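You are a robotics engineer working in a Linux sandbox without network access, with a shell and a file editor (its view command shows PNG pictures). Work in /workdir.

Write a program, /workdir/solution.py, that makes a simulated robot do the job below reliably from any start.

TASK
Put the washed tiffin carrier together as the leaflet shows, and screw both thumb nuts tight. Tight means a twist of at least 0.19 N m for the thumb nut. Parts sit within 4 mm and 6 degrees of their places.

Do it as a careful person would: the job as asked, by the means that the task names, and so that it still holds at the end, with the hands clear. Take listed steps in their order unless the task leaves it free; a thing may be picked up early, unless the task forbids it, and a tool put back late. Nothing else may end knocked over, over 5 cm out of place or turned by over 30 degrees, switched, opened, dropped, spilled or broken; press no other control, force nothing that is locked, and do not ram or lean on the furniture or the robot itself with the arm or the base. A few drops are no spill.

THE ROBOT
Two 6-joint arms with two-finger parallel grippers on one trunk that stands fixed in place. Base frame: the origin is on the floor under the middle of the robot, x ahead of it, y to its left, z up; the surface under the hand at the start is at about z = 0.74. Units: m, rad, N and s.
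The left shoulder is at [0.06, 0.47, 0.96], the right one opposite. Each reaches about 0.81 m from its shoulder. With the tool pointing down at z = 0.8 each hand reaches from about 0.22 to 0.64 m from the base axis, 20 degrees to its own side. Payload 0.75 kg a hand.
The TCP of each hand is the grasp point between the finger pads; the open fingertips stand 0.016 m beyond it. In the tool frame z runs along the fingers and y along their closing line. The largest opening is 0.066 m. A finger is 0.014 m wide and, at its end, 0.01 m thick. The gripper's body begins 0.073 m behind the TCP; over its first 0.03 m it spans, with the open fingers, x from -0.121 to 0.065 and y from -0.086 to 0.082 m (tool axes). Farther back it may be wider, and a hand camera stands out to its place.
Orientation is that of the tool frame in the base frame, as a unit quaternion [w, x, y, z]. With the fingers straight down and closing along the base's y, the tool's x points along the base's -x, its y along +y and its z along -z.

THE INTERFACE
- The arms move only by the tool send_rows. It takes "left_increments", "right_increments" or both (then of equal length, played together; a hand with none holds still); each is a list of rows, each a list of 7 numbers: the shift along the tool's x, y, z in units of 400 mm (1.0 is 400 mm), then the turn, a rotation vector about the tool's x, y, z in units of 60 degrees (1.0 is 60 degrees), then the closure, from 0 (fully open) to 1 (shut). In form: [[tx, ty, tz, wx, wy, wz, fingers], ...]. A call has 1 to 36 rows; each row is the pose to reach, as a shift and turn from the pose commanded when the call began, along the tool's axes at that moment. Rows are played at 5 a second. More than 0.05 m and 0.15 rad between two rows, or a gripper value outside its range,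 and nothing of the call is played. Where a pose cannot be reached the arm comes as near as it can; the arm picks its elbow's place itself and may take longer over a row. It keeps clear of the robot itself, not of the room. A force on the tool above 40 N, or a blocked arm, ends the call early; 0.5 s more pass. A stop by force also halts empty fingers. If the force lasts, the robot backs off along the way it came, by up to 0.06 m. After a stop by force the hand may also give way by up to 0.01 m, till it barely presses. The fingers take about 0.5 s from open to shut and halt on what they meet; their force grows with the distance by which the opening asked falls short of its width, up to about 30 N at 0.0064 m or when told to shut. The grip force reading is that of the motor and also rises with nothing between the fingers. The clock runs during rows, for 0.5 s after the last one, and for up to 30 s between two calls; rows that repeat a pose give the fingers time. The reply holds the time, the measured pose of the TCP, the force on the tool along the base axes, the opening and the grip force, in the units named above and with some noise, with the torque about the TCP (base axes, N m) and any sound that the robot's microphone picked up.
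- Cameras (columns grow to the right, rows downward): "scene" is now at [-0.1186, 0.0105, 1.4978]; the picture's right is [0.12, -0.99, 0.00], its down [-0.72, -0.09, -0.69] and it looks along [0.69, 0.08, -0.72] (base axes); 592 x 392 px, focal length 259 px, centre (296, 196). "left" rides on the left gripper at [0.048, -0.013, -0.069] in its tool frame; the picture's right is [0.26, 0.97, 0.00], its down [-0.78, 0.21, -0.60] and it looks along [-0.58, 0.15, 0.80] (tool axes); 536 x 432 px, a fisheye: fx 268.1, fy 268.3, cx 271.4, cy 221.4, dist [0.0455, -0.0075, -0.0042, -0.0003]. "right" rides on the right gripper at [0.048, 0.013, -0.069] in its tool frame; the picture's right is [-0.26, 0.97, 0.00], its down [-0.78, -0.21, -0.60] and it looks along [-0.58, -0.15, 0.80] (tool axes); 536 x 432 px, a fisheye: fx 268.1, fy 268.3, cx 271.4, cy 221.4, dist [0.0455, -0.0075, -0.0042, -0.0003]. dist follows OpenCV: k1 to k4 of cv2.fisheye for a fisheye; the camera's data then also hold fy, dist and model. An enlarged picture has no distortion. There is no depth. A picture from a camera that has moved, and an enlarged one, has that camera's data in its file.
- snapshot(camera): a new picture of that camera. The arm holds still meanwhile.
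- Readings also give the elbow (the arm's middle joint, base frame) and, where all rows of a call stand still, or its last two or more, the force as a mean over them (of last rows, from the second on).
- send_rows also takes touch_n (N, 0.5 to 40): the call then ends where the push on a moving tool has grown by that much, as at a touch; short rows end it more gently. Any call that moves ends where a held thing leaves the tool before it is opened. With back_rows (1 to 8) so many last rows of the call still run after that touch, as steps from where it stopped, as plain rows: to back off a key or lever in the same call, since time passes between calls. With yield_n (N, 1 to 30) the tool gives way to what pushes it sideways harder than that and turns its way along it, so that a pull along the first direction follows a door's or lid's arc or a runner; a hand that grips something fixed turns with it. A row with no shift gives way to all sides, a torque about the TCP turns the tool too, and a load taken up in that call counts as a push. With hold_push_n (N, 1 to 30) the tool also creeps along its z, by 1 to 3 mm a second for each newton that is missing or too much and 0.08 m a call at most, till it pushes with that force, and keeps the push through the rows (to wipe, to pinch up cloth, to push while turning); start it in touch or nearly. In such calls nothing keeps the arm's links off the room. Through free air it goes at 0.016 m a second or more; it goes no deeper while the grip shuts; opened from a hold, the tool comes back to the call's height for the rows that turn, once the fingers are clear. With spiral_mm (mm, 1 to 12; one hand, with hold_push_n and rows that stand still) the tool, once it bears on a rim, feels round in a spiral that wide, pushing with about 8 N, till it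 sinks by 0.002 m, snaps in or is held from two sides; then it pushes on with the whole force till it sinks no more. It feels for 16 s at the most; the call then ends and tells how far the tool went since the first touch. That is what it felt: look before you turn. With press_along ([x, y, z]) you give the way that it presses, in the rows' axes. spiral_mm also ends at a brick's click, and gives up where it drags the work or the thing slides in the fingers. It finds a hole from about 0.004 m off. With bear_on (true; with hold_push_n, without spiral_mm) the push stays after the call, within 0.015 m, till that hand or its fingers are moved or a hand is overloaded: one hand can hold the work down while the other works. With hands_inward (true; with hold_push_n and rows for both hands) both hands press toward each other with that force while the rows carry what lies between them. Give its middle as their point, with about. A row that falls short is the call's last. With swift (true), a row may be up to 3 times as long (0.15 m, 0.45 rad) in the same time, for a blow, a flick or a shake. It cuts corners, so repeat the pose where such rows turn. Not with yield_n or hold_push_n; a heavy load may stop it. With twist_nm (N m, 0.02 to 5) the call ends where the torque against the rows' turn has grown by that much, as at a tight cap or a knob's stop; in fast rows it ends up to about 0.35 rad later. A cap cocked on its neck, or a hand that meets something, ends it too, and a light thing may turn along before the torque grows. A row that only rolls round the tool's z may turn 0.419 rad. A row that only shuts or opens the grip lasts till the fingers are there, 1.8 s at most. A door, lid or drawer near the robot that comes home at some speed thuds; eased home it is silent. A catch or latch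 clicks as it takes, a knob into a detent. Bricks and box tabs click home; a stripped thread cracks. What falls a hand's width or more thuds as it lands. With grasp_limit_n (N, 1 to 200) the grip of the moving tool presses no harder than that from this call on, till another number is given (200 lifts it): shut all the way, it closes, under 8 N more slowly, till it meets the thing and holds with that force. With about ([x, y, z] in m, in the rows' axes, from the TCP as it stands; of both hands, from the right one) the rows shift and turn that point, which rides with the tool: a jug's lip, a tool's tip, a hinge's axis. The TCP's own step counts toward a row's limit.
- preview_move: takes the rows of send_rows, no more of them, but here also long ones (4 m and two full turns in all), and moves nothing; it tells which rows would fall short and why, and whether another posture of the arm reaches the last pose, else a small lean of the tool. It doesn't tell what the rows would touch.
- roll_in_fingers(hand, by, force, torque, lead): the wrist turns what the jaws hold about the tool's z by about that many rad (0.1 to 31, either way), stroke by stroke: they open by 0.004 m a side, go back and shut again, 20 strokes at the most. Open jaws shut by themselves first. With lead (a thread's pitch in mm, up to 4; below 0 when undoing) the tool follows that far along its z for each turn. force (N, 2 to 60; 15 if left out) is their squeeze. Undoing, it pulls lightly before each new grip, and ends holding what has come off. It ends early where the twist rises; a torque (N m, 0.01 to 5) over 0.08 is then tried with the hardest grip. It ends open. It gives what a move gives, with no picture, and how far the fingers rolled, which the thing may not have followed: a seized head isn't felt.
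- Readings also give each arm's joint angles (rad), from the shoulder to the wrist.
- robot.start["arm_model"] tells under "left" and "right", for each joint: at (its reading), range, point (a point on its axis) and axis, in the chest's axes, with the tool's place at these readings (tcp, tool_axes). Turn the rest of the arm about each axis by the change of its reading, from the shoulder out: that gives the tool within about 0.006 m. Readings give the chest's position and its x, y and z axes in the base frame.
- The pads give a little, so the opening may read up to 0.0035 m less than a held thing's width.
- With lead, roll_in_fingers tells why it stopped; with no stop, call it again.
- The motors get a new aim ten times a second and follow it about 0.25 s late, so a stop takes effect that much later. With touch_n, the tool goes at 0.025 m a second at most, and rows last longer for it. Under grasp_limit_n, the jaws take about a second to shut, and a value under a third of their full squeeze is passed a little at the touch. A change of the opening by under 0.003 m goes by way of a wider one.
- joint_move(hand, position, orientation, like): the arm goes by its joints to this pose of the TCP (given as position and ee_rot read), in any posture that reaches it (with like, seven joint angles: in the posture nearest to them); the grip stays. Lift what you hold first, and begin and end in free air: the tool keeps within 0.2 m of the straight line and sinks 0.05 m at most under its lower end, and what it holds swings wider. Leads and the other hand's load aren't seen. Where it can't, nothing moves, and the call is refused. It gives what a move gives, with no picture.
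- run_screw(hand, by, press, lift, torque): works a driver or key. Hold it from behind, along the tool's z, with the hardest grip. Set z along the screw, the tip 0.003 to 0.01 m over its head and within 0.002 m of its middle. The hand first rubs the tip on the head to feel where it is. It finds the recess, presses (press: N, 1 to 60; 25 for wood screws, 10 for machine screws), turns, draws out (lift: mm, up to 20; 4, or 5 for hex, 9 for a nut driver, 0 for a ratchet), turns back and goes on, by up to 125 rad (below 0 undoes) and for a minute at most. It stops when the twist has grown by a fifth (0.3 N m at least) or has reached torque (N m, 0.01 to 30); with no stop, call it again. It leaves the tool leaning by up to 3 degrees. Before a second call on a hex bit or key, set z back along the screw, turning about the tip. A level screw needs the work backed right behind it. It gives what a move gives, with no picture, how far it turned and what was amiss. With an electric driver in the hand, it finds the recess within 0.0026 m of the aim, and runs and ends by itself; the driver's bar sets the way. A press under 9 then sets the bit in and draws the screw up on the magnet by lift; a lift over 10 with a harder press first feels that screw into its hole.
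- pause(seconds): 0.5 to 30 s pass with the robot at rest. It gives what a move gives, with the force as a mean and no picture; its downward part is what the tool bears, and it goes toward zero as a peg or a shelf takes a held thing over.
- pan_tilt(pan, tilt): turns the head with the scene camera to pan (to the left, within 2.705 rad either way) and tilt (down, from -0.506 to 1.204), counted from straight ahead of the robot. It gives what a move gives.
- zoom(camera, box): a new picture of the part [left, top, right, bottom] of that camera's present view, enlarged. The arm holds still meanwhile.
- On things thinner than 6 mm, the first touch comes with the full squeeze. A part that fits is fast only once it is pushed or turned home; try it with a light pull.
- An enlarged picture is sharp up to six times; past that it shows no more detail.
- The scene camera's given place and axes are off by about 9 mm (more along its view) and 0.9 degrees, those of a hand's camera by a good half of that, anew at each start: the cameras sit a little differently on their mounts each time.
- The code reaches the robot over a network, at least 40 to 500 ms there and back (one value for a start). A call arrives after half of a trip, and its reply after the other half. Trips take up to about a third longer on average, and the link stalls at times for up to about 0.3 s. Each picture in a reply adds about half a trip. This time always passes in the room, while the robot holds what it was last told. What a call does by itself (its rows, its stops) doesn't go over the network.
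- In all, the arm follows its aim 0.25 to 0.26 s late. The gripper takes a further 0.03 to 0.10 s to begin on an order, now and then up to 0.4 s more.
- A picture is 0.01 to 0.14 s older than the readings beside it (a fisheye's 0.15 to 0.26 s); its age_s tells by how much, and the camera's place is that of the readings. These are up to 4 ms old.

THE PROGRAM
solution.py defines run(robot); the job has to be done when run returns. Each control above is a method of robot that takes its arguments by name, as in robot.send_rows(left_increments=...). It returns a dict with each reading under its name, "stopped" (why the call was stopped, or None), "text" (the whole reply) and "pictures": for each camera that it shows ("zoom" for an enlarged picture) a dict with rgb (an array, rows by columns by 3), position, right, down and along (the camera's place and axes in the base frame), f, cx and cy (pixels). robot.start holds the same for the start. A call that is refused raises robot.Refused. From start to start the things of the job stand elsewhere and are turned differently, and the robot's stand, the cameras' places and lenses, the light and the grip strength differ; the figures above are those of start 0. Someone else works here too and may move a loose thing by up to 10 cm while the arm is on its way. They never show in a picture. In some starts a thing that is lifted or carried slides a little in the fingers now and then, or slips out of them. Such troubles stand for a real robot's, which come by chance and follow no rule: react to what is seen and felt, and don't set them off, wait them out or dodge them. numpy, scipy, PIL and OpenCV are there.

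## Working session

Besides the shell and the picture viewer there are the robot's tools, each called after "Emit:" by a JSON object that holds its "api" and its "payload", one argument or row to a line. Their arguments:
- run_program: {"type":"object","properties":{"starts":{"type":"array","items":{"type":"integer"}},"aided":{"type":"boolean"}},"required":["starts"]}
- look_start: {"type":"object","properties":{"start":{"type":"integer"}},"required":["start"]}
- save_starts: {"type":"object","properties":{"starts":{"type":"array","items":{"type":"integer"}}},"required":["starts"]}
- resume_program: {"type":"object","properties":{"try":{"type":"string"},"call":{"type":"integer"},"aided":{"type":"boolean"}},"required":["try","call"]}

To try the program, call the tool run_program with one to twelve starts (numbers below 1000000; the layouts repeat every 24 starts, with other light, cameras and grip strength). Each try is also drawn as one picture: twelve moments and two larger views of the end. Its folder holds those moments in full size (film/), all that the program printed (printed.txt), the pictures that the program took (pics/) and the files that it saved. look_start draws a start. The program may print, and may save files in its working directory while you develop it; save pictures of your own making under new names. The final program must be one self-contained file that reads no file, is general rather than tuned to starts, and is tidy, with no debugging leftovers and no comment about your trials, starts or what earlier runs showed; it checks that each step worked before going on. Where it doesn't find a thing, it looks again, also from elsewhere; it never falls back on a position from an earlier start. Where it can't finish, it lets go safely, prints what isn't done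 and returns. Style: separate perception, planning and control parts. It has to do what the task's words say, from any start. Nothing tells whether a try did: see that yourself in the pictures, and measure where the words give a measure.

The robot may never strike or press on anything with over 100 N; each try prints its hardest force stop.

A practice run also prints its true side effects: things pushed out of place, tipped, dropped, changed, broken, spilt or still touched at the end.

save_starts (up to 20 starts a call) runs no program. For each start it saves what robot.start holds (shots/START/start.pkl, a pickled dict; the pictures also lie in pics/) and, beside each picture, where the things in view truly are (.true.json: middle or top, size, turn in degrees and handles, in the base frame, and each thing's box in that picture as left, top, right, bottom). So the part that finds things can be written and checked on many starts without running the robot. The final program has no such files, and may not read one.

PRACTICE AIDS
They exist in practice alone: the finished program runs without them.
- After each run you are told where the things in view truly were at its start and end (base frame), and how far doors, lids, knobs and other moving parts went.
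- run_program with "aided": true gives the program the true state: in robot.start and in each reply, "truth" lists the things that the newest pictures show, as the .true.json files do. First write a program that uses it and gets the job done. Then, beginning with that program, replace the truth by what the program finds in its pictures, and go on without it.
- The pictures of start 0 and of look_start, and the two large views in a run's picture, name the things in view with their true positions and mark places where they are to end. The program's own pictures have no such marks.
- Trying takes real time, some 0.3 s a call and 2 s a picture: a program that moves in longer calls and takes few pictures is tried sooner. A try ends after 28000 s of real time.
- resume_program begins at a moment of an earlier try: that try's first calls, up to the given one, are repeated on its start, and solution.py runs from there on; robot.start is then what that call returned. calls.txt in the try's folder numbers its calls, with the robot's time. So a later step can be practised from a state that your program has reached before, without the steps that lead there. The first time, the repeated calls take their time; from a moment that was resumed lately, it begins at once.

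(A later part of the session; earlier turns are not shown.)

```bash
cd /workdir; cat dev/p9_job.py
```

```text
from p8_planner import *  #DEV
from contextlib import suppress
from itertools import islice

# ======================================================================================
# Control 2: the steps of the job. Each one checks its result and raises Trouble if it failed.
# ======================================================================================

LOOSE = 34 * MM         # the fingers' opening between two strokes on a nut
SNUG = 22.5 * MM        # the opening asked for while the nut still runs freely
SWEEP = np.pi / 7       # how far they may roll to either side and keep clear of the handle
FOLLOWED = 0.96         # the share of their roll that the nut follows
CLEAR = 170.2 * MM      # the height in the frame of a nut that is well clear of the handle
CLOSE = 168.95 * MM     # and of one that all but touches it
TIGHT = 0.21            # N m beyond the wrist's friction, which leaves a margin over the twist asked for
AMPLE = 0.42            # N m at which the turning stops even if the fingers still hold
ATTEMPTS = 15


class Strokes:
    """The to and fro of the fingers in one turn of a nut, as wide as the handle and the wrist's range allow.

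    A step is the share of the sweep to roll to, the number of its stroke, and the opening.
    """

    def __init__(self, arm):
        self.arm, self.start = arm, arm.command
        low, high = np.clip(arm.linkage.range[5] + (0.05, -0.05) - arm.joints[5], -SWEEP, SWEEP)
        self.count = int(np.ceil(1.99 * np.pi / max(high - low, 0.2)))
        self.middle, self.share = (low + high) / 2, 0.0

    def play(self, steps):
        """Plays the steps, following the thread down, and returns the twist that is read at their end."""
        shares, numbers, openings = np.transpose(steps)
        advances = (numbers + (openings < LOOSE) * (shares + 1) / 2) / self.count * THREAD_PITCH
        rolls = self.middle + shares * np.pi / self.count
        self.arm.play(self.start @ pose(np.outer(advances, EZ), rot(np.outer(rolls, EZ))), 1 - openings / WIDEST)
        self.share = shares[-1]
        return self.arm.twist

    def stroke(self, number, opening, end=1):
        """The fingers open, go back, shut on the nut and turn it to this share of their sweep."""
        start = 1 if number else self.share
        going_back = [(share, number, LOOSE) for share in (start, 0.35, -0.35, -1, -1) if share <= start]
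        return going_back + [(share, number, opening) for share in (-1, -1 / 3, 1 / 3, 1, end) if share <= end]

    def let_go(self, number):
        self.play([(share * self.share, number, LOOSE) for share in (1, 0.5, 0, 0)])

    def friction(self):
        """The twist that is read as the open fingers roll forward."""
        return np.mean([self.play([(share, 0, LOOSE) for share in shares])
                        for shares in ((-0.5, -1, -0.5, -0.5), (0, 0), (0.5, 0.5), (0.9, 0.9))])

    def hard_stroke(self, number, friction):
        """One stroke in thirds, which ends early at ample twist; returns the greatest twist."""
        twists = []
        for steps in (self.stroke(number, 0, -1 / 3), [(1 / 3, number, 0)] * 2, [(1, number, 0)] * 2):
            if max(twists, default=0) < AMPLE:
                twists.append(self.play(steps) - friction)
        DEV.log('stroke', number, 'of', self.count, 'friction %.2f' % friction, np.round(twists, 2)); DEV.truth('nut', near=self.arm.pose)  #DEV
        return max(twists)

    def spin(self, turns):
        """Turns a nut that runs freely by about so many turns; returns by how many."""
        strokes = max(1, round(turns * self.count / FOLLOWED))
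        self.play([step for number in range(strokes) for step in self.stroke(number, SNUG)])
        self.let_go(strokes)
        return strokes * FOLLOWED / self.count

    def wrench(self, turns):
        """Turns the nut till the fingers can give no more, but by so many turns at most; returns the greatest twist."""
        friction, twists = self.friction(), [0.0]
        while len(twists) <= turns * self.count and twists[-1] < AMPLE and np.sum(np.greater(twists, 0.8 * TIGHT)) < 3:
            twists.append(self.hard_stroke(len(twists) - 1, friction))
        self.let_go(len(twists) - 1)
        return max(twists)


def is_tight(nut, times=2):
    """Whether the nut held the last so many times that it was tightened."""
    return len(nut.twists) >= times and min(nut.twists[-times:]) >= TIGHT


class Job:
    def __init__(self, robot):
        self.link, self.scene = Link(robot), Scene()
        DEV.LINK[0], DEV.JOB[0] = self.link, self  #DEV
        self.arms = [Arm(self.link, name) for name in ("left", "right")]
        self.eyes, self.planner = Eyes(self.link, self.scene, self.arms), Planner(self.scene, self.arms)
        self.ready = False

    # ---------------------------------------------------------------- getting about

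    def travel(self, arm, tool):
        arm.follow(self.planner.route(arm, arm.joints_for(tool)))

    def park(self, arm):
        if norm(arm.pose[:3, 3] - parking(arm)[:3, 3]) > 0.04:
            self.travel(arm, parking(arm))

    def release(self, arm):
        """Opens the fingers a little and draws them back, as far as the arm's reach allows."""
        arm.grip(min(arm.opening + 0.018, WIDEST), grasp_limit_n=200)
        arm.hold(None)
        path = arm.straight(arm.pose, backed_off(arm.pose))
        arm.follow(path[:max(1, np.cumprod(arm.linkage.room(path) > 0.1).sum())], speed=0.06)

    def lift(self, arm):
        arm.move(shifted(arm.pose, EZ * (LIFT if arm.held.kind is FRAME else clearing_lift(self.scene, arm.held.pose))))

    def withdraw(self):
        """Gets the hands out of whatever they were doing, empty and clear of everything."""
        for arm in self.arms:
            if arm.command is None:
                arm.fix_command()
            if arm.held and arm.opening < 0.7 * MM:
                arm.held.lose()
                arm.hold(None)
            if self.planner.gaps(arm, 0.02)(arm.joints) < 0.012:
                self.lift(arm) if arm.held else self.release(arm)
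        for arm in sorted(self.arms, key=lambda arm: arm.held is not None):
            if arm.held:
                self.check_scene()
                transfer = self.planner.try_transfer(arm.held, self.planner.stopovers(arm.held), most_stops=0)
                self.put_down(transfer) if transfer else self.lower(arm)
            self.park(arm)

    def lower(self, arm):
        """Sets down what the hand holds right where it is, by feel."""
        arm.fix_command()
        drop = apply(arm.held.pose, arm.held.shape.skin)[:, 2].min() - TABLE_TOP
        with suppress(Trouble):
            arm.follow(arm.straight(arm.pose, shifted(arm.pose, -EZ * drop)), touch_n=6)
        arm.fix_command()
        self.release(arm)

    def give_up(self):
        """Lets go safely, and tells what is not done."""
        for arm in self.arms:
            with suppress(Trouble):
                if arm.held:
                    self.lower(arm)
        with suppress(Trouble):
            if self.ready:
                self.withdraw()
        for item in self.left_undone():
            print("Not done:", item)

    # ---------------------------------------------------------------- looking round

    def get_ready(self):
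        """Parks the arms, learns where their cameras sit, and finds the board and the leaflet."""
        for arm in self.arms:
            arm.fix_command()
            self.eyes.find_mount(arm)
            raised = pose(np.r_[arm.reading[:2, 3], parking(arm)[2, 3]], DOWN)
            arm.follow(arm.joints_for(np.array([raised, parking(arm)])))
        for pan in (0.0, 0.15, -0.15):
            self.eyes.face_table(pan)
            self.ready = self.eyes.find_furniture(self.eyes.overview()) > 0.4
            if self.ready:
                return
        raise Trouble("the board and the leaflet were not found")

    def check_scene(self):
        """Finds anew the stack, and all that the head can see of the loose parts."""
        scene, overview, held = self.scene, self.eyes.overview(), [arm.held for arm in self.arms]
        if scene.tins[0].seated:
            self.eyes.find_stack(overview)
        for part in scene.sequence() if scene.frame.pose is not None else ():
            if not (part.seated or part.seat is None or part in held) and (part.pose is None or scene.over_frame(part.pose)):
                self.eyes.find_on_frame(part)
            if not part.seated and part.kind is not NUT:
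                break
        stack = [part for part in scene.sequence() if part.pose is not None and part not in held and scene.over_frame(part.pose)]
        loose = [part for part in scene.parts if part not in held + stack + [scene.frame] * bool(stack)]
        self.eyes.search(overview, [part for part in loose if part.pose is None or in_sight(overview, part, scene.solids(part))],
                         scene.work_area())
        DEV.show(overview, [scene.board] + scene.solids(scene.trunk), [scene.trunk], 'survey')  #DEV

    def survey(self):
        """Finds the parts, with the hands' cameras where the head fails, and reads the leaflet."""
        scene, eyes = self.scene, self.eyes
        missing = lambda: [part for part in scene.parts if part.pose is None]
        self.check_scene()
        for arm in self.arms:
            for lookout in lookouts(arm)[:2] if not arm.error.postures else ():
                self.look_from(arm, lookout, missing())
            self.park(arm)
        for poses in zip(*map(lookouts, self.arms)):
            for arm, lookout in zip(self.arms, poses):
                if missing():
                    self.look_from(arm, lookout, missing())
                    self.park(arm)
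        for nut in scene.nuts:
            if nut.pose is not None and not nut.seated and (tilt_of(nut.pose) > 0 or scene.on_rim(nut)):
                self.look_closely(nut)
        if scene.lid.seat is None and all(tin.pose is not None for tin in scene.tins):
            self.read_leaflet()
        if scene.lid.seat is None or scene.frame.pose is None:
            raise Trouble("the frame and the tins were not all found")

    def look_from(self, arm, lookout, parts):
        try:
            self.travel(arm, lookout)
        except Trouble:
            if arm.command is None:
                raise
            return
        self.eyes.observe([arm])
        if parts:
            self.eyes.search(self.eyes.hand_view(arm), parts, self.scene.work_area())

    def look_closely(self, nut):
        """Makes sure how a nut lies that seems tipped over or may be propped on the board's rim."""
        arm, tool = self.planner.viewpoint(nut)
        self.travel(arm, tool)
        self.eyes.examine(arm, nut)
        self.park(arm)

    def read_leaflet(self):
        scene, eyes = self.scene, self.eyes
        order = stacking_order(eyes.close_up([scene.leaflet]), scene.leaflet, scene.tins)
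        for arm in self.arms:
            if order is None:
                self.look_from(arm, lookouts(arm)[0], [])
                order = stacking_order(eyes.close_up([scene.leaflet], eyes.hand_view(arm)), scene.leaflet, scene.tins)
                self.park(arm)
        if order is None:
            raise Trouble("the order of the tins could not be read from the leaflet")
        scene.set_order(order)

    # ---------------------------------------------------------------- moving parts

    def place_frame(self):
        """Stands the frame where both hands can work on it."""
        frame = self.scene.frame
        for station in islice(self.planner.stations(), 0, 60, 6):
            self.make_room(station)
            step = difference(station, frame.pose)
            if norm(step[:3]) < 0.01 and norm(step[3:]) < 5 * DEG:
                return
            if self.planner.try_transfer(frame, station[None]):
                self.bring(frame, lambda: station[None])
                return self.make_room(frame.pose)
        raise Trouble("there is no place for the frame that both hands reach")

    def make_room(self, station):
        """Puts aside the small parts that would be hard to get at beside a stack on this station."""
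        with self.scene.foreseen(station, self.scene.nuts[0]):
            self.planner.share_rods()
        for part in [*self.scene.nuts, self.scene.handle]:
            if part.pose is not None and len(places := self.planner.waiting_places(part, station)):
                DEV.log('===== aside', part.name); DEV.checkpoint(self)  #DEV
                self.bring(part, lambda: places)

    def bring(self, part, goals, seats=False):
        """Brings the part to one of the poses that goals() gives, with new grips on the way if need be."""
        for _ in range(4):
            self.take(part, lambda: self.planner.transfer(part, goals(), seats))
            transfer = self.planner.transfer(part, goals(), seats)
            self.put_on(transfer) if transfer.seats else self.put_down(transfer)
            self.planner.failed.pop()
            if transfer.seats or np.abs(goals() - transfer.goal).max((1, 2)).min() < 1e-6:
                self.planner.failed.clear()
                return
        raise Trouble(f"no good grip on the {part.name} came about")

    def approach(self, part, plan):
        """Brings the open hand before the part; the plan is made anew if the part lies otherwise than thought."""
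        for _ in range(4):
            transfer, thought = plan(), part.pose
            arm, hover = transfer.arm, lambda: backed_off(part.pose @ transfer.grasp)
            self.park(self.planner.other(arm))
            arm.grip(transfer.opening)
            self.travel(arm, hover())
            if not self.eyes.examine(arm, part):
                raise Trouble(f"the {part.name} is not where it was")
            if part.kind.round and part.pose[:3, 2] @ thought[:3, 2] > np.cos(12 * DEG):
                part.pose = pose(part.pose[:3, 3], rot(cross(thought[:3, 2], part.pose[:3, 2])) @ thought[:3, :3])
            change = difference(part.pose, thought)
            if norm(change[:3]) < 0.02 and norm(change[3:]) < 12 * DEG:
                if norm(change[:3]) > 0.006:
                    arm.move(hover())
                    self.eyes.observe([arm], [part])
                return transfer
        raise Trouble(f"the {part.name} was not seen for certain")

    def take(self, part, plan):
        transfer = self.approach(part, plan)
        arm, tool = transfer.arm, part.pose @ transfer.grasp
        self.planner.failed.append((arm, transfer.grasp))
        arm.move(backed_off(tool, 0.035), tool)
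        DEV.log('at grasp', DEV.fmt(difference(arm.pose, tool)))  #DEV
        arm.grip(0)
        DEV.log('gripped', arm.opening, self.link.readings[arm.name + '_finger_force'], DEV.fmt(difference(arm.pose, tool)))  #DEV
        arm.hold(part)
        if arm.opening < 0.7 * MM:
            raise Trouble(f"the fingers missed the {part.name}")
        self.lift(arm)
        fit = self.eyes.observe([arm], [part], head=True)[0]
        DEV.log('in hand', arm.opening, DEV.fmt(difference(arm.in_hand, inverse(transfer.grasp)))); DEV.truth(part.name, near=part.pose)  #DEV
        if fit < GOOD_FIT - 0.1:
            raise Trouble(f"the {part.name} did not come with the hand")

    def put_down(self, transfer):
        arm, part = transfer.arm, transfer.arm.held
        tool = lambda height: shifted(transfer.goal, EZ * height) @ inverse(arm.in_hand)
        self.travel(arm, tool(LIFT))
        self.eyes.observe([arm], [part], head=True)
        arm.move(tool(0.015), shifted(self.planner.off_the_table(arm, tool(0)), -EZ * 2 * MM), speed=0.04)
        self.release(arm)
        part.pose = transfer.goal
        fit = self.eyes.observe([arm], [part], head=True)[0]
        DEV.log('put down', '%.2f' % fit, DEV.fmt(difference(part.pose, transfer.goal))); DEV.truth(part.name, near=part.pose)  #DEV
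        if fit < GOOD_FIT:
            raise Trouble(f"the {part.name} did not stay where it was put")

    def put_on(self, transfer):
        """Threads the part on to the rods, or lays it between them, while the other hand's camera watches."""
        arm, part, scene, frame = transfer.arm, transfer.arm.held, self.scene, self.scene.frame
        seat, watcher = inverse(frame.pose) @ transfer.goal, self.planner.other(arm)
        tool = lambda height: frame.pose @ shifted(seat, EZ * height) @ inverse(arm.in_hand)
        holes = np.outer((1, -1), EX * ROD_X * (not part.kind.round)) + EZ * LUG_LOW * (part.kind is TIN)
        mouth = 0.012 if part.kind is LID else ROD_TOP - seat[2, 3] - holes[0, 2]       # where the holes meet the rods
        entered = max(mouth - 0.01, -0.001)

        def look():
            """How far the holes are off sideways, and how high over its seat the part is."""
            fits = self.eyes.observe([arm, watcher], [part, frame], head=True)
            off = apply(inverse(frame.pose @ seat) @ part.pose, holes) - holes
            DEV.log('look', DEV.fmt(difference(inverse(frame.pose @ seat) @ part.pose, pose())), 'miss %.1f' % (np.linalg.norm(off[:, :2], axis=1).max() * 1000), 'mouth %.0f' % (mouth * 1000), np.round(fits, 2))  #DEV
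            if fits[0] < GOOD_FIT - 0.1 or fits[1] < GOOD_FIT:
                raise Trouble(f"the {part.name} or the frame is not where it should be")
            return np.linalg.norm(off[:, :2], axis=1).max(), off[:, 2].max()

        self.travel(arm, tool(clearing_lift(scene, transfer.goal)))
        self.travel(watcher, self.planner.watching_pose(watcher, apply(frame.pose @ seat, holes + EZ * mouth)))
        look()
        for _ in range(8):
            arm.move(tool(mouth + 0.02), tool(mouth + 0.007), speed=0.04)
            if look()[0] > 2.5 * MM:
                continue
            arm.move(tool(mouth + 0.003), tool(entered), speed=0.03)
            DEV.log('peck', DEV.fmt(difference(inverse(frame.pose @ seat) @ part.pose, pose())))  #DEV
            if part.kind is NUT and scene.off_seat(part)[0][2] > mouth - 3 * MM:
                arm.feel_for_hole()
                DEV.log('spiral', self.link.readings.get(f'the {arm.name} tool went since the first touch'))  #DEV
            if look()[1] < mouth - 4 * MM:
                break
        else:
            raise Trouble(f"the {part.name} did not go on to the rods")
        if entered > 0:
            arm.move(tool(-0.004), speed=0.05)
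        self.release(arm)
        part.pose = frame.pose @ seat
        look()
        DEV.truth(part.name, near=part.pose); DEV.truth('frame')  #DEV
        part.seated = scene.sits_right(part)
        if not part.seated:
            raise Trouble(f"the {part.name} does not sit right")

    # ---------------------------------------------------------------- screwing

    def see_stack(self, arms, nut):
        fits = self.eyes.observe(arms, [nut, self.scene.handle], head=True)
        DEV.log('stack', np.round(fits, 2), 'nut z %.1f' % ((inverse(self.scene.frame.pose) @ nut.pose)[2, 3] * 1000)); DEV.truth('nut', near=nut.pose); DEV.truth('frame')  #DEV
        if min(fits) < GOOD_FIT - 0.1:
            raise Trouble("the carrier or its nut is not where it was")

    def reach_nut(self, arm, nut, lean=0.0, watchers=()):
        """Sets the open fingers round a nut that sits on its rod."""
        tool = lambda: self.planner.nut_tool(nut, lean)
        if norm(difference(tool(), arm.pose)[:3]) > 0.012:
            arm.grip(LOOSE + 6 * MM)
            self.travel(arm, backed_off(tool(), OVER_NUT))
            self.see_stack([arm, *watchers], nut)
            arm.move(backed_off(tool(), 0.025), tool(), speed=0.04)
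        for _ in range(3):
            self.see_stack([arm, *watchers], nut)
            step = difference(tool(), arm.pose)
            DEV.log('at nut', DEV.fmt(-step))  #DEV
            if norm(step[:3]) < 1.5 * MM and norm(step[3:]) < 2 * DEG:
                return
            arm.move(tool(), speed=0.02)
            if norm(step[:3]) < 4 * MM:
                return

    def run_down(self, nut, height):
        """Screws the nut down to this height in the frame, with a light grip."""
        turns_left = lambda: (nut.seat[2, 3] - height) / THREAD_PITCH
        if turns_left() < 0.1:
            return
        arm = self.planner.arm_for(nut)
        watcher = self.planner.other(arm)
        self.travel(watcher, self.planner.watching_pose(watcher, nut.pose[None, :3, 3]))
        while turns_left() >= 0.1:
            self.reach_nut(arm, nut, watchers=[watcher])
            nut.seat[2, 3] -= THREAD_PITCH * Strokes(arm).spin(turns_left() if turns_left() < 1.5 else FOLLOWED)
        self.release(arm)
        self.check_height(nut, [arm, watcher])

    def check_height(self, nut, arms):
        self.see_stack(arms, nut)
        if (lag := self.scene.off_seat(nut)[0][2]) > 2 * MM:
            nut.seat[2, 3], nut.twists = min(nut.seat[2, 3] + lag, THREAD_START), []
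            raise Trouble("the nut has not gone down its rod")

    def tighten(self, nut, other):
        """Turns the nut hard, while the other hand steadies the carrier by the other nut.

        Till that one bears as well, it gets a part of a turn only, or it would lever the handle up.
        """
        arm, steadier = self.planner.arm_for(nut), self.planner.arm_for(other)
        self.travel(arm, backed_off(self.planner.nut_tool(nut), OVER_NUT))
        self.reach_nut(steadier, other, STEADY_LEAN)
        steadier.grip(0, grasp_limit_n=8)
        self.reach_nut(arm, nut)
        nut.twists.append(Strokes(arm).wrench(1 if is_tight(other, times=1) else 0.3))
        self.release(arm)
        self.release(steadier)
        self.check_height(nut, [arm, steadier])

    # ---------------------------------------------------------------- the whole

    def assemble(self):
        """Takes the steps that are still open, in the leaflet's order."""
        scene = self.scene
        if not scene.tins[0].seated:
            DEV.log('===== frame'); DEV.checkpoint(self)  #DEV
            self.place_frame()
        for part in scene.sequence():
            if part.pose is None:
                raise Trouble(f"a {part.name} was not found")
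            if not part.seated:
                DEV.log('=====', part.name); DEV.checkpoint(self)  #DEV
                if part.kind is NUT:
                    self.planner.share_rods()
                self.bring(part, lambda: seat_poses(scene, part), seats=True)
            if part.kind is NUT:
                self.run_down(part, CLOSE if all(nut.seated for nut in scene.nuts) else CLEAR)
        self.run_down(scene.nuts[0], CLOSE)
        while not all(map(is_tight, scene.nuts)):
            nut, other = sorted(scene.nuts, key=lambda nut: len(nut.twists))
            if len(nut.twists) == 8:
                raise Trouble("the nuts do not come tight")
            DEV.log('===== tighten'); DEV.checkpoint(self)  #DEV
            self.tighten(nut, other)

    def left_undone(self):
        return ([f"a {part.name} is not in its place" for part in self.scene.parts if part.kind is not FRAME and not part.seated] +
                ["a nut is not tight" for nut in self.scene.nuts if not is_tight(nut)])


def run(robot):
    robot = DEV.Recorder(robot)  #DEV
    work(Job(robot))
    DEV.probe(globals())  #DEV


def work(job):
    """Looks, does what is still to do and looks again, till all is done or the attempts are used up."""
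    for _ in range(ATTEMPTS):
        try:
            job.withdraw() if job.ready else job.get_ready()
            job.survey()
            if not job.left_undone():
                return
            job.assemble()
        except Trouble as trouble:
            print("Trouble:", trouble)
            DEV.log('TROUBLE', trouble); DEV.troubled()  #DEV
    job.give_up()
```

```bash
cd /workdir; cat dev/p8_planner.py
```

```text
from p7_eyes import *  #DEV
from collections import namedtuple
from scipy.sparse.csgraph import dijkstra

# ======================================================================================
# Planning: how to hold each part, where the frame should stand, and which way the arms go.
# ======================================================================================

DOWN = np.diag([-1.0, 1.0, -1.0])       # the fingers straight down
BACK_OFF, LIFT = 0.065, 0.04            # from where the hand comes to a part, and how far it first lifts it
OVER_NUT = 0.04                         # from where it comes to a nut on its rod
STEADY_LEAN = 35 * DEG                  # of the hand that steadies the carrier by one nut
RISKY = 4.0                             # what a pose costs that leaves the arm or the hand hardly any room
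Grasps = namedtuple("Grasps", "poses openings costs")
Transfer = namedtuple("Transfer", "arm grasp opening goal seats cost")


def pinches(contact, closing, leans, opening, cost=0.0, rolls=(0,), beyond=6 * MM, way=-EZ):
    """Grasps that come this way to one spot, which lies beyond the TCP.

    They lean about the closing line and roll about the line across it.
    """
    found = []
    for lean in np.array(leans) * DEG:
        for roll in np.array(rolls) * DEG:
            rolled = rot(cross(way, closing) * roll)
            along = rolled @ rot(closing * lean) @ way
            for sign in (1, -1):
                place = pose(contact - beyond * along, axes_from(sign * rolled @ closing, along))
                found.append((place, opening, cost + 0.8 * min(lean ** 2, 0.7) + roll ** 2))
    return found


@lru_cache(None)
def grasps_for(kind):
    """The tool's poses in the part's frame, without those in which the open hand would touch the part."""
    leans, around = (0, 12, -12, 24, -24, 36, -36, 48, -48, 58, -58), np.arange(0, 180, 15) * DEG
    if kind is TIN:
        sets = [pinches(side * 59 * MM * heading(turn) + mm(0, 0, z), heading(turn), some, 28 * MM, cost + 0.8 * np.cos(turn) ** 2)
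                for z, some, cost in ((37, leans[:7], 0), (43, leans[7:9], 0.6))
                for turn in np.arange(30, 151, 15) * DEG for side in (1, -1)]
    elif kind is LID:
        sets = [pinches(mm(0, 0, 24.5), heading(turn), leans, 46 * MM) for turn in around[::2]]
    elif kind is NUT:
        sets = [pinches(EZ * (NUT_MIDDLE + rise), heading(turn), np.unique(np.outer(some, (1, -1))), 44 * MM, 200 * rise,
                        beyond=NUT_GRIP - NUT_MIDDLE)
                for rise, some in ((0, (0, 15, 30, 45, 56, 67, 90, 120)), (3.5 * MM, (40, 56))) for turn in around[::2]]
    elif kind is HANDLE:
        sets = [pinches(EZ * BAR_Z, EY, leans[:7], 38 * MM, rolls=(0, 15, -15, 30, -30, 45, -45))]
        sets += [pinches(mm(x * end, 4 * side, z), closing, range(-45, 46, 15), 20 * MM, 0.4, beyond=8 * MM, way=-side * EY)
                 for x, z, closing in ((35.3, 25, EX), (35.3, 38, EX), (60, 1.5, EZ)) for end in (1, -1) for side in (1, -1)]
    else:
        sets = [pinches(mm(end * 74.1, 0, 157), EX, leans, 32 * MM) for end in (1, -1)]
    usable = [(place, opening, cost) for place, opening, cost in sum(sets, [])
              if hand_shape(round(opening / MM), 0).distance(apply(inverse(place), kind.shape.skin)) > 1.5 * MM]
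    return Grasps(*map(np.array, zip(*usable)))


def backed_off(tool, distance=BACK_OFF):
    return tool @ pose(-EZ * distance)


def seat_poses(scene, part):
    """The poses, all equally good, in which the part sits in its place."""
    turns = np.arange(0, 360, 180 if part.kind in (TIN, HANDLE) else 15) * DEG
    return scene.frame.pose @ part.seat @ about_z(turns)


def clearing_lift(scene, place):
    """How far a part in this place is lifted before it is carried off; in the frame that is above the rods."""
    below_top = scene.frame.pose[2, 3] + ROD_TOP - place[2, 3]
    return below_top + 14 * MM if scene.over_frame(place) and below_top > -4 * MM else LIFT


def nut_grasp(side, height, lean=0.0):
    """The tool on a nut on its rod, in the frame's axes: its camera toward the handle, its wrist leaning away."""
    along = rot(EY * side * lean) @ -EZ
    contact = np.array([side * ROD_X, 0, height + NUT_GRIP - 6 * MM - 3 * MM * np.sin(lean)])
    return pose(contact - 6 * MM * along, axes_from(side * EY, along))


def parking(arm):
    return pose((0.33, 0.62 * arm.side, 1.03), DOWN)


def lookouts(arm):
    """Poses high over the table, from which the hand's camera sees what the head does not."""
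    return [pose((x, arm.side * y, 1.02), rot(EZ * arm.side * turn * DEG) @ DOWN)
            for x, y, turn in ((0.33, 0.3, -30), (0.36, 0.14, -80), (0.3, 0.12, -140), (0.3, 0.3, -140),
                               (0.4, 0.15, 0), (0.4, 0.3, 70), (0.45, 0.25, -50))]


class Obstacles:
    """Tells how much room things have among the given solids and over the table."""

    def __init__(self, scene, solids):
        self.scene = scene
        self.clouds = [apply(solid.pose, solid.shape.skin) for solid in solids]
        self.boxes = np.array([(cloud.min(0), cloud.max(0)) for cloud in self.clouds])

    def gap(self, things, enough=0.03, table=True):
        least = enough
        for thing in things:
            skin = apply(thing.pose, thing.shape.skin)
            low, high = skin.min(0) - enough, skin.max(0) + enough
            if table and low[2] < TABLE_TOP + BOARD_SIZE[2]:
                least = min(least, self.scene.headroom(skin))
            for k in np.flatnonzero((self.boxes[:, 0] < high).all(1) & (self.boxes[:, 1] > low).all(1)):
                near = self.clouds[k][((self.clouds[k] > low) & (self.clouds[k] < high)).all(1)]
                least = min(least, thing.shape.distance(apply(inverse(thing.pose), near)))
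            if least < 0:
                break
        return least


def reach_costs(arm, tools):
    """What it costs to bring the tool to each pose: more near the arm's limits, and infinite beyond them."""
    room = arm.linkage.room(arm.linkage.joints(tools))
    hopeful = (room > -0.3) & (tools[..., 2, 2] < -0.25)
    room[~hopeful] = -1
    if hopeful.any():
        room[hopeful] = arm.linkage.room(arm.joints_for(tools[hopeful]))
    return np.where(room > 0.04, 4 * np.maximum(0.6 - room, 0) ** 2 + RISKY * (room < 0.12), np.inf)


class Planner:
    def __init__(self, scene, arms):
        self.scene, self.arms = scene, arms
        self.failed = []        # arms and grasps with which the part now at hand did not get to its place

    def other(self, arm):
        return self.arms[arm is self.arms[0]]

    def arm_for(self, nut):
        """The arm on whose side the nut's rod stands."""
        return self.arms[int(nut.seat[0, 3] * self.scene.frame.pose[1, 0] < 0)]

    def nut_tool(self, nut, lean=0.0):
        return self.scene.frame.pose @ nut_grasp(np.sign(nut.seat[0, 3]), nut.seat[2, 3], lean)

    def gaps(self, arm, enough):
        """A function that tells how much room the arm and its load have in a posture."""
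        obstacles = Obstacles(self.scene, self.scene.solids(arm.held) + self.other(arm).solids())

        def gap(q):
            things = arm.solids(q)
            load = [Node(things[0].pose @ arm.in_hand, arm.held.shape)] if arm.held else []
            return min(obstacles.gap(things + load, enough), arm.trunk_room(q) + 5 * MM)
        return gap

    def route(self, arm, goal):
        """Postures that lead from the present one to the goal posture, clear of everything."""
        for margin in (0.02, 0.008):
            if arm.linkage.room(goal) > 0 and (path := self._route(arm, goal, margin)) is not None:
                return path
        raise Trouble(f"there is no clear way for the {arm.name} arm")

    def _route(self, arm, goal, margin):
        start, gap = arm.joints, self.gaps(arm, margin)
        stops = [start, goal]
        for q in (start, goal, (start + goal) / 2):
            tool = arm.linkage.tool(q)
            inward = -heading(q[0])
            stops += [arm.linkage.joints(shifted(tool, EZ * up + inward * back))
                      for up in (0.04, 0.08, 0.13, 0.19, 0.26) for back in (0, 0.05, 0.12)]
        stops = np.array(stops[:2] + [q for q in stops[2:] if arm.linkage.room(q) > 0.08 and gap(q) > 0.95 * margin])
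        tools = arm.linkage.tool(stops)
        lengths = (np.linalg.norm(tools[:, None, :3, 3] - tools[:, :3, 3], axis=-1) +
                   0.08 * np.abs(stops[:, None] - stops).max(-1) + 0.02)
        end_gaps, cleared = np.array([gap(start), gap(goal)]), set()

        def is_clear(a, b):
            shares = np.linspace(0, 1, int(lengths[a, b] / 0.012) + 2)[1:-1]
            for share in np.random.default_rng(0).permutation(shares):
                q = stops[a] + share * (stops[b] - stops[a])
                from_ends = np.linalg.norm(arm.linkage.tool(q)[:3, 3] - tools[:2, :3, 3], axis=1)
                if gap(q) < min(0.95 * margin, *(end_gaps - 2 * MM + 0.12 * from_ends)):
                    return False
            return True

        while True:
            distance, previous = dijkstra(lengths, indices=0, return_predecessors=True)
            if np.isinf(distance[1]) or end_gaps[1] < 0:
                return None
            chain = [1]
            while chain[0]:
                chain.insert(0, previous[chain[0]])
            for leg in set(zip(chain, chain[1:])) - cleared:
                if not is_clear(*leg):
                    lengths[leg] = lengths[leg[::-1]] = np.inf
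                    break
                cleared.add(leg)
            else:
                return stops[chain[1:]]

    def watching_pose(self, arm, targets):
        """A pose on the idle hand's own side from which its camera sees the targets, which lie near the rods' tops."""
        middle, poses, eyes, costs = targets.mean(0), [], [], []
        for bearing, rise, distance, dip in grid(np.arange(20, 161, 10) * DEG, np.array([10, 20, 30]) * DEG, (0.23, 0.27, 0.31),
                                                 np.array([40, 50, 60, 70]) * DEG, 0, 0)[:, :4]:
            outward = heading(arm.side * bearing)
            eyes.append(middle + distance * (outward * np.cos(rise) + EZ * np.sin(rise)))
            rotation = axes_from(cross(outward, EZ), -EZ * np.cos(dip) - outward * np.sin(dip))
            poses.append(pose(eyes[-1] - rotation @ arm.mount[:3, 3], rotation))
            off_axis = np.arccos(unit(rotation @ (-0.25, 0, 1)) @ unit(middle - eyes[-1]))
            costs.append(8 * off_axis ** 2 + 3 * distance + rise + 0.6 * abs(outward @ self.scene.frame.pose[:3, 0]))
        screens = self.scene.solids(self.scene.frame, *self.scene.nuts, self.other(arm).held) + self.other(arm).solids()
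        probes = (targets[:, None] + 8 * MM * np.r_[np.eye(3)[:2], -np.eye(3)[:2]]).reshape(-1, 3)
        costs = costs + reach_costs(arm, np.array(poses))
        for k in np.flatnonzero(np.isfinite(costs)):
            costs[k] += 3 * hidden_by(screens, eyes[k], probes).mean()
        obstacles = Obstacles(self.scene, self.scene.solids() + self.other(arm).solids())
        for k in np.argsort(costs)[:np.isfinite(costs).sum()]:
            if obstacles.gap(arm.solids(arm.joints_for(poses[k])), 0.05) > 0.045:
                print('   watch', k, costs[k].round(2), (eyes[k] - middle).round(2))  #DEV
                return poses[k]
        raise Trouble(f"the {arm.name} hand finds no place to watch from")

    def viewpoint(self, nut):
        """The arm, and the pose for its tool, to have a close look at a loose nut."""
        grasps, obstacles = grasps_for(NUT), Obstacles(self.scene, self.scene.solids())
        tools = backed_off(pose(nut.pose[:3, 3]) @ grasps.poses, BACK_OFF + 0.02)
        costs = np.array([reach_costs(arm, tools) + grasps.costs for arm in self.arms])
        for k in np.argsort(costs, None)[:np.isfinite(costs).sum()]:
            arm, tool = self.arms[k // len(tools)], tools[k % len(tools)]
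            if obstacles.gap(arm.solids(arm.joints_for(tool))) > 0.02 and not self._screened(arm, tool, nut):
                return arm, tool
        raise Trouble("no hand can get near the nut")

    def stopovers(self, part, solids=None):
        """Poses in which the part can be put down, with room for a hand round it: for either arm and for both."""
        spots = spots_between((0.2, -0.4), (0.56, 0.4), 0.02)
        margins = self.scene.board_margin(spots)
        beside = np.minimum(-margins, self.scene.table_margin(spots)) > part.shape.radius + 0.01
        spots = spots[(margins > min(part.shape.radius + 0.005, 0.045)) | beside]
        spots[:, 2] = self.scene.level(spots)
        cloud = np.concatenate([apply(solid.pose, solid.shape.skin[::3]) for solid in solids or self.scene.solids(part)])
        keep_off = min(part.shape.radius, 0.065) + np.clip(cloud[:, 2] - TABLE_TOP - 0.04, 0, 0.06)
        room = np.array([(np.linalg.norm(cloud[:, :2] - spot[:2], axis=1) - keep_off).min() for spot in spots])
        reaches = [np.linalg.norm(spots[:, :2] - arm.linkage.shoulder[:2], axis=1) for arm in self.arms]
        chosen = np.zeros((0, 3))
        for reach in [np.max(reaches, 0), *reaches] * 3:
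            free = (room > -0.015) & (np.linalg.norm(spots[:, None] - chosen, axis=-1) > 0.06).all(1)
            if free.any():
                chosen = np.r_[chosen, spots[free][[np.argmin((np.maximum(reach - 0.48, 0) - np.minimum(room, 0.05))[free])]]]
        return shifted(part.kind.stances(30 * DEG, True), chosen[:, None]).reshape(-1, 4, 4)

    def seating_cost(self, part):
        transfer = self.try_transfer(part, seat_poses(self.scene, part), seats=True, most_stops=0)
        return transfer.cost if transfer else np.inf

    def share_rods(self):
        """Gives the loose nuts the free rods to which they are most easily brought."""
        nuts, rods = self.scene.nuts, pose([(side * ROD_X, 0, THREAD_START) for side in (1, -1)])

        def cost(nut, rod):
            if nut.seated or nut.pose is None:
                return 100 * (nut.seated and nut.seat[0, 3] != rod[0, 3])
            nut.seat = rod
            return min(self.seating_cost(nut), 4 + tilt_of(nut.pose) + norm((self.scene.frame.pose @ rod - nut.pose)[:2, 3]))

        for nut, rod in zip(nuts, min(rods, rods[::-1], key=lambda order: sum(map(cost, nuts, order)))):
            if not nut.seated:
                nut.seat = rod

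    def waiting_places(self, part, station):
        """Where the part had better wait, if it would be hard to get at beside a stack on that station."""
        scene, present = self.scene, [Node(solid.pose, solid.shape) for solid in self.scene.solids(part)]
        with scene.foreseen(station, part):
            if (as_it_lies := self.seating_cost(part)) < 1.1:
                return []
            places, costs = self.stopovers(part, present + scene.solids(part)), []
            places, alike = places[places[:, 2, 2] > 0.9], 12 if part.kind.round else 1
            for part.pose in places[::alike]:
                costs += [self.seating_cost(part)] * alike
        places = places[np.less(costs, min(as_it_lies - 0.5, min(costs, default=0) + 0.3))]
        transfer = len(places) and self.try_transfer(part, places)
        return places if transfer and transfer.cost < as_it_lies else []

    def try_transfer(self, *arguments, **options):
        try:
            return self.transfer(*arguments, **options)
        except Trouble:
            return None

    def transfer(self, part, goals, seats=False, most_stops=2):
        """The first transfer on the cheapest way of the part to any of the goals, directly or by way of the table.

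        A part that is in a hand begins its way as it is held. Grasps that have failed on it are shunned.
        """
        grasps, holders = grasps_for(part.kind), [arm for arm in self.arms if arm.held is part]
        for arm in holders:
            held = (inverse(arm.in_hand), arm.opening + 0.018, 0.0)
            grasps = Grasps(*(np.concatenate([[one], others]) for one, others in zip(held, grasps)))
        obstacles = Obstacles(self.scene, self.scene.solids(part))
        places = np.concatenate([[part.pose], goals, self.stopovers(part) if most_stops else goals[:0]])
        lifts = np.array([clearing_lift(self.scene, place) if part.kind is not FRAME else LIFT for place in places])
        tools, ends = places[:, None] @ grasps.poses, slice(1, 1 + len(goals))
        for arm in holders:
            tools[:, 0] = self.off_the_table(arm, tools[:, 0])
        costs = np.full((2,) + tools.shape[:2], np.inf)
        costs[:, :ends.stop] = self._hold_costs(tools[:ends.stop], lifts[:ends.stop]) + grasps.costs / 2
        tested, found = np.zeros(costs.shape, bool), []
        if seats and part.kind is NUT:
            costs[:, ends] += 0.3 * np.linalg.norm(rotvec(tools[ends] @ inverse(self.nut_tool(part))), axis=-1)
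        for arm, grasp in self.failed:
            costs[self.arms.index(arm), 0] += 0.7 * (np.abs(grasps.poses - grasp).max((1, 2)) < 0.3)
        for arm in holders:
            hold = self.arms.index(arm), 0, 0
            costs[:, 0], costs[hold], tested[hold] = np.inf, 0.0, True
        for stops in range(most_stops + 1):
            if stops == 1:
                lying = 0.3 * (places[ends.stop:, 2:3, 2] < 0.9)
                costs[:, ends.stop:] = self._hold_costs(tools[ends.stop:], lifts[ends.stop:]) + grasps.costs / 2 + lying
            for _ in range(600 if found else 3000):
                legs = cheapest_legs(costs, len(goals), stops)
                holds = [(arm, place, grasp) for arm, grasp, *both in legs for place in both]
                doubtful = [hold for hold in holds if not tested[hold]]
                if not doubtful:
                    break
                arm, place, grasp = doubtful[0]
                alike = np.abs(tools[..., :3, :] - tools[place, grasp, :3]).max((2, 3)) < 1e-6
                alike &= ~tested[arm] & np.isfinite(costs[arm])
                tested[arm] |= alike
                costs[arm, alike] += self._crowding(self.arms[arm], obstacles, Node(places[place], part.shape), tools[place, grasp],
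                                                    grasps.openings[grasp], lifts[place], place > len(goals) * seats)
            if legs and not doubtful:
                arm, grasp, _, place = legs[0]
                print('   plan', part.name, legs, [round(float(costs[hold]), 2) for hold in holds], tested.sum())  #DEV
                found.append(Transfer(self.arms[arm], grasps.poses[grasp], grasps.openings[grasp], places[place],
                                      seats and not stops, sum(costs[hold] for hold in holds)))
                if max(costs[hold] for hold in holds) < RISKY:
                    break
        if not found:
            raise Trouble(f"no hand can bring the {part.name} to its place")
        return min(found, key=lambda transfer: transfer.cost)

    def off_the_table(self, arm, tools):
        """The poses, raised a little where the fingers would touch the table as they let go."""
        corners = np.swapaxes(tools[..., :3, :3] @ arm.hand(arm.opening + 0.018).corners.T + tools[..., :3, 3:], -1, -2)
        return shifted(tools, EZ * np.clip(1.5 * MM - self.scene.headroom(corners), 0, 8 * MM)[..., None])

    def _hold_costs(self, tools, lifts):
        """By arm, place and grasp, as far as reach and the table allow."""
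        lowest = (tools[..., 2, :3] @ hand_shape(40, 0).corners.T).min(-1) + tools[..., 2, 3]
        usable = lowest > self.scene.level(tools[..., :3, 3], -0.02) + 0.8 * MM
        raised = shifted(tools, lifts[:, None, None] * EZ)
        costs = np.full((2,) + usable.shape, np.inf)
        for table, arm in zip(costs, self.arms):
            table[usable] = np.max([reach_costs(arm, poses[usable]) for poses in (tools, raised, backed_off(tools))], 0)
        return costs + 0.8 * (1 + tools[..., 2, 2])

    def _crowding(self, arm, obstacles, thing, tool, opening, lift, is_stopover):
        """What it costs that the hand comes near other things as it takes the thing there or leaves it."""
        tools = [backed_off(tool, share * BACK_OFF) for share in (0, 0.3, 0.6, 1)]
        tools += [shifted(tool, EZ * lift * share) for share in (0.25, 0.5, 0.75, 1)]
        if self.scene.headroom(apply(tool, arm.hand(opening).skin)) < 0.8 * MM:
            return np.inf
        postures = arm.joints_for(np.array(tools))
        gap = min(obstacles.gap(arm.solids(postures, opening), 0.015, table=False), arm.trunk_room(postures, opening))
        if is_stopover:
            coming_down = [Node(shifted(thing.pose, EZ * lift * share), thing.shape) for share in (0, 0.5, 1)]
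            gap = min(gap, obstacles.gap(coming_down, 0.015, table=False) - 5 * MM)
        if gap < MM:
            return np.inf
        return (0.015 - gap) * 60 + RISKY * (gap < 3 * MM) + 2 * self._screened(arm, backed_off(tool), thing)

    def _screened(self, arm, tool, thing):
        """The share of a thing that the trunk hides from the camera of a hand in this pose."""
        eye = (tool @ arm.mount)[:3, 3] - EX * 8 * MM
        return hidden_by([self.scene.trunk], eye, apply(thing.pose, thing.shape.skin[::20])).mean()

    def stations(self):
        """Poses for the frame, the best first, in which each arm can work at the rod on its side."""
        frame = self.scene.frame
        steps = grid(span(0.2, 0.008), span(0.3, 0.0125), 0, 0, 0, span(90 * DEG, 10 * DEG))
        places = nudged(upright(*frame.pose[:2, 3], TABLE_TOP + BOARD_SIZE[2], yaw_of(frame.pose)), steps)
        margins = np.min([self.scene.board_margin(places[:, :3] @ (x, 0, 0, 1)) for x in (ROD_X, -ROD_X)], 0)
        usable = (margins > 0.025) & (np.abs(places[:, 1, 0]) > np.cos(25 * DEG)) & (np.abs(places[:, 1, 3]) < 0.15)
        steps, places, margins = steps[usable], places[usable], margins[usable]
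        costs = (steps.any(1) * 0.5 + 1.5 * np.linalg.norm(steps[:, :2], axis=1) + 0.2 * np.abs(steps[:, 5]) +
                 1.5 * places[:, 0, 0] ** 2 + 10 * np.maximum(0.33 - places[:, 0, 3], 0) + 25 * np.maximum(0.07 - margins, 0))
        for arm in self.arms:
            facing = np.where(places[:, 1:2, :1] * arm.side > 0, places, places @ upright(0, 0, 0, np.pi))
            tools = [backed_off(nut_grasp(1, THREAD_START, lean), OVER_NUT) for lean in (0, STEADY_LEAN)]
            reach = reach_costs(arm, facing[:, None] @ tools).max(1)
            costs += reach + 5 * np.maximum(reach - 0.4, 0)
        for part in self.scene.parts:
            if part is not frame and part.pose is not None:
                crowding = 12 * (0.16 - np.linalg.norm(places[:, :2, 3] - part.pose[:2, 3], axis=1))
                costs += crowding.clip(0, 0.3 if part.kind is NUT else None)
        obstacles = Obstacles(self.scene, self.scene.solids(frame, *self.scene.nuts))
        for k in np.argsort(costs)[:np.isfinite(costs).sum()]:
            if not steps[k].any() or obstacles.gap([Node(places[k], frame.shape)], table=False) > 0.012:
                print('   station', places[k][:2, 3].round(3), steps[k].round(3), costs[k].round(2))  #DEV
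                yield places[k]


def cheapest_legs(costs, goals, stopovers):
    """Legs (arm, grasp, from, to) from place 0 to one of the next goals places, through so many of the rest."""
    number = np.arange(costs.shape[1])
    totals, stages = np.where(number == 0, 0.0, np.inf), []
    for allowed in [number > goals] * stopovers + [(number > 0) & (number <= goals)]:
        taken = costs + totals[:, None]
        brought = costs + taken.min(1, keepdims=True)
        totals = np.where(allowed, brought.min((0, 2)), np.inf)
        stages.append((taken, brought))
    legs, place = [], int(totals.argmin())
    for taken, brought in reversed(stages) if np.isfinite(totals[place]) else ():
        arm, grasp = divmod(int(brought[:, place].argmin()), costs.shape[2])
        end, place = place, int(taken[arm, :, grasp].argmin())
        legs.insert(0, (arm, grasp, place, end))
    return legs
```

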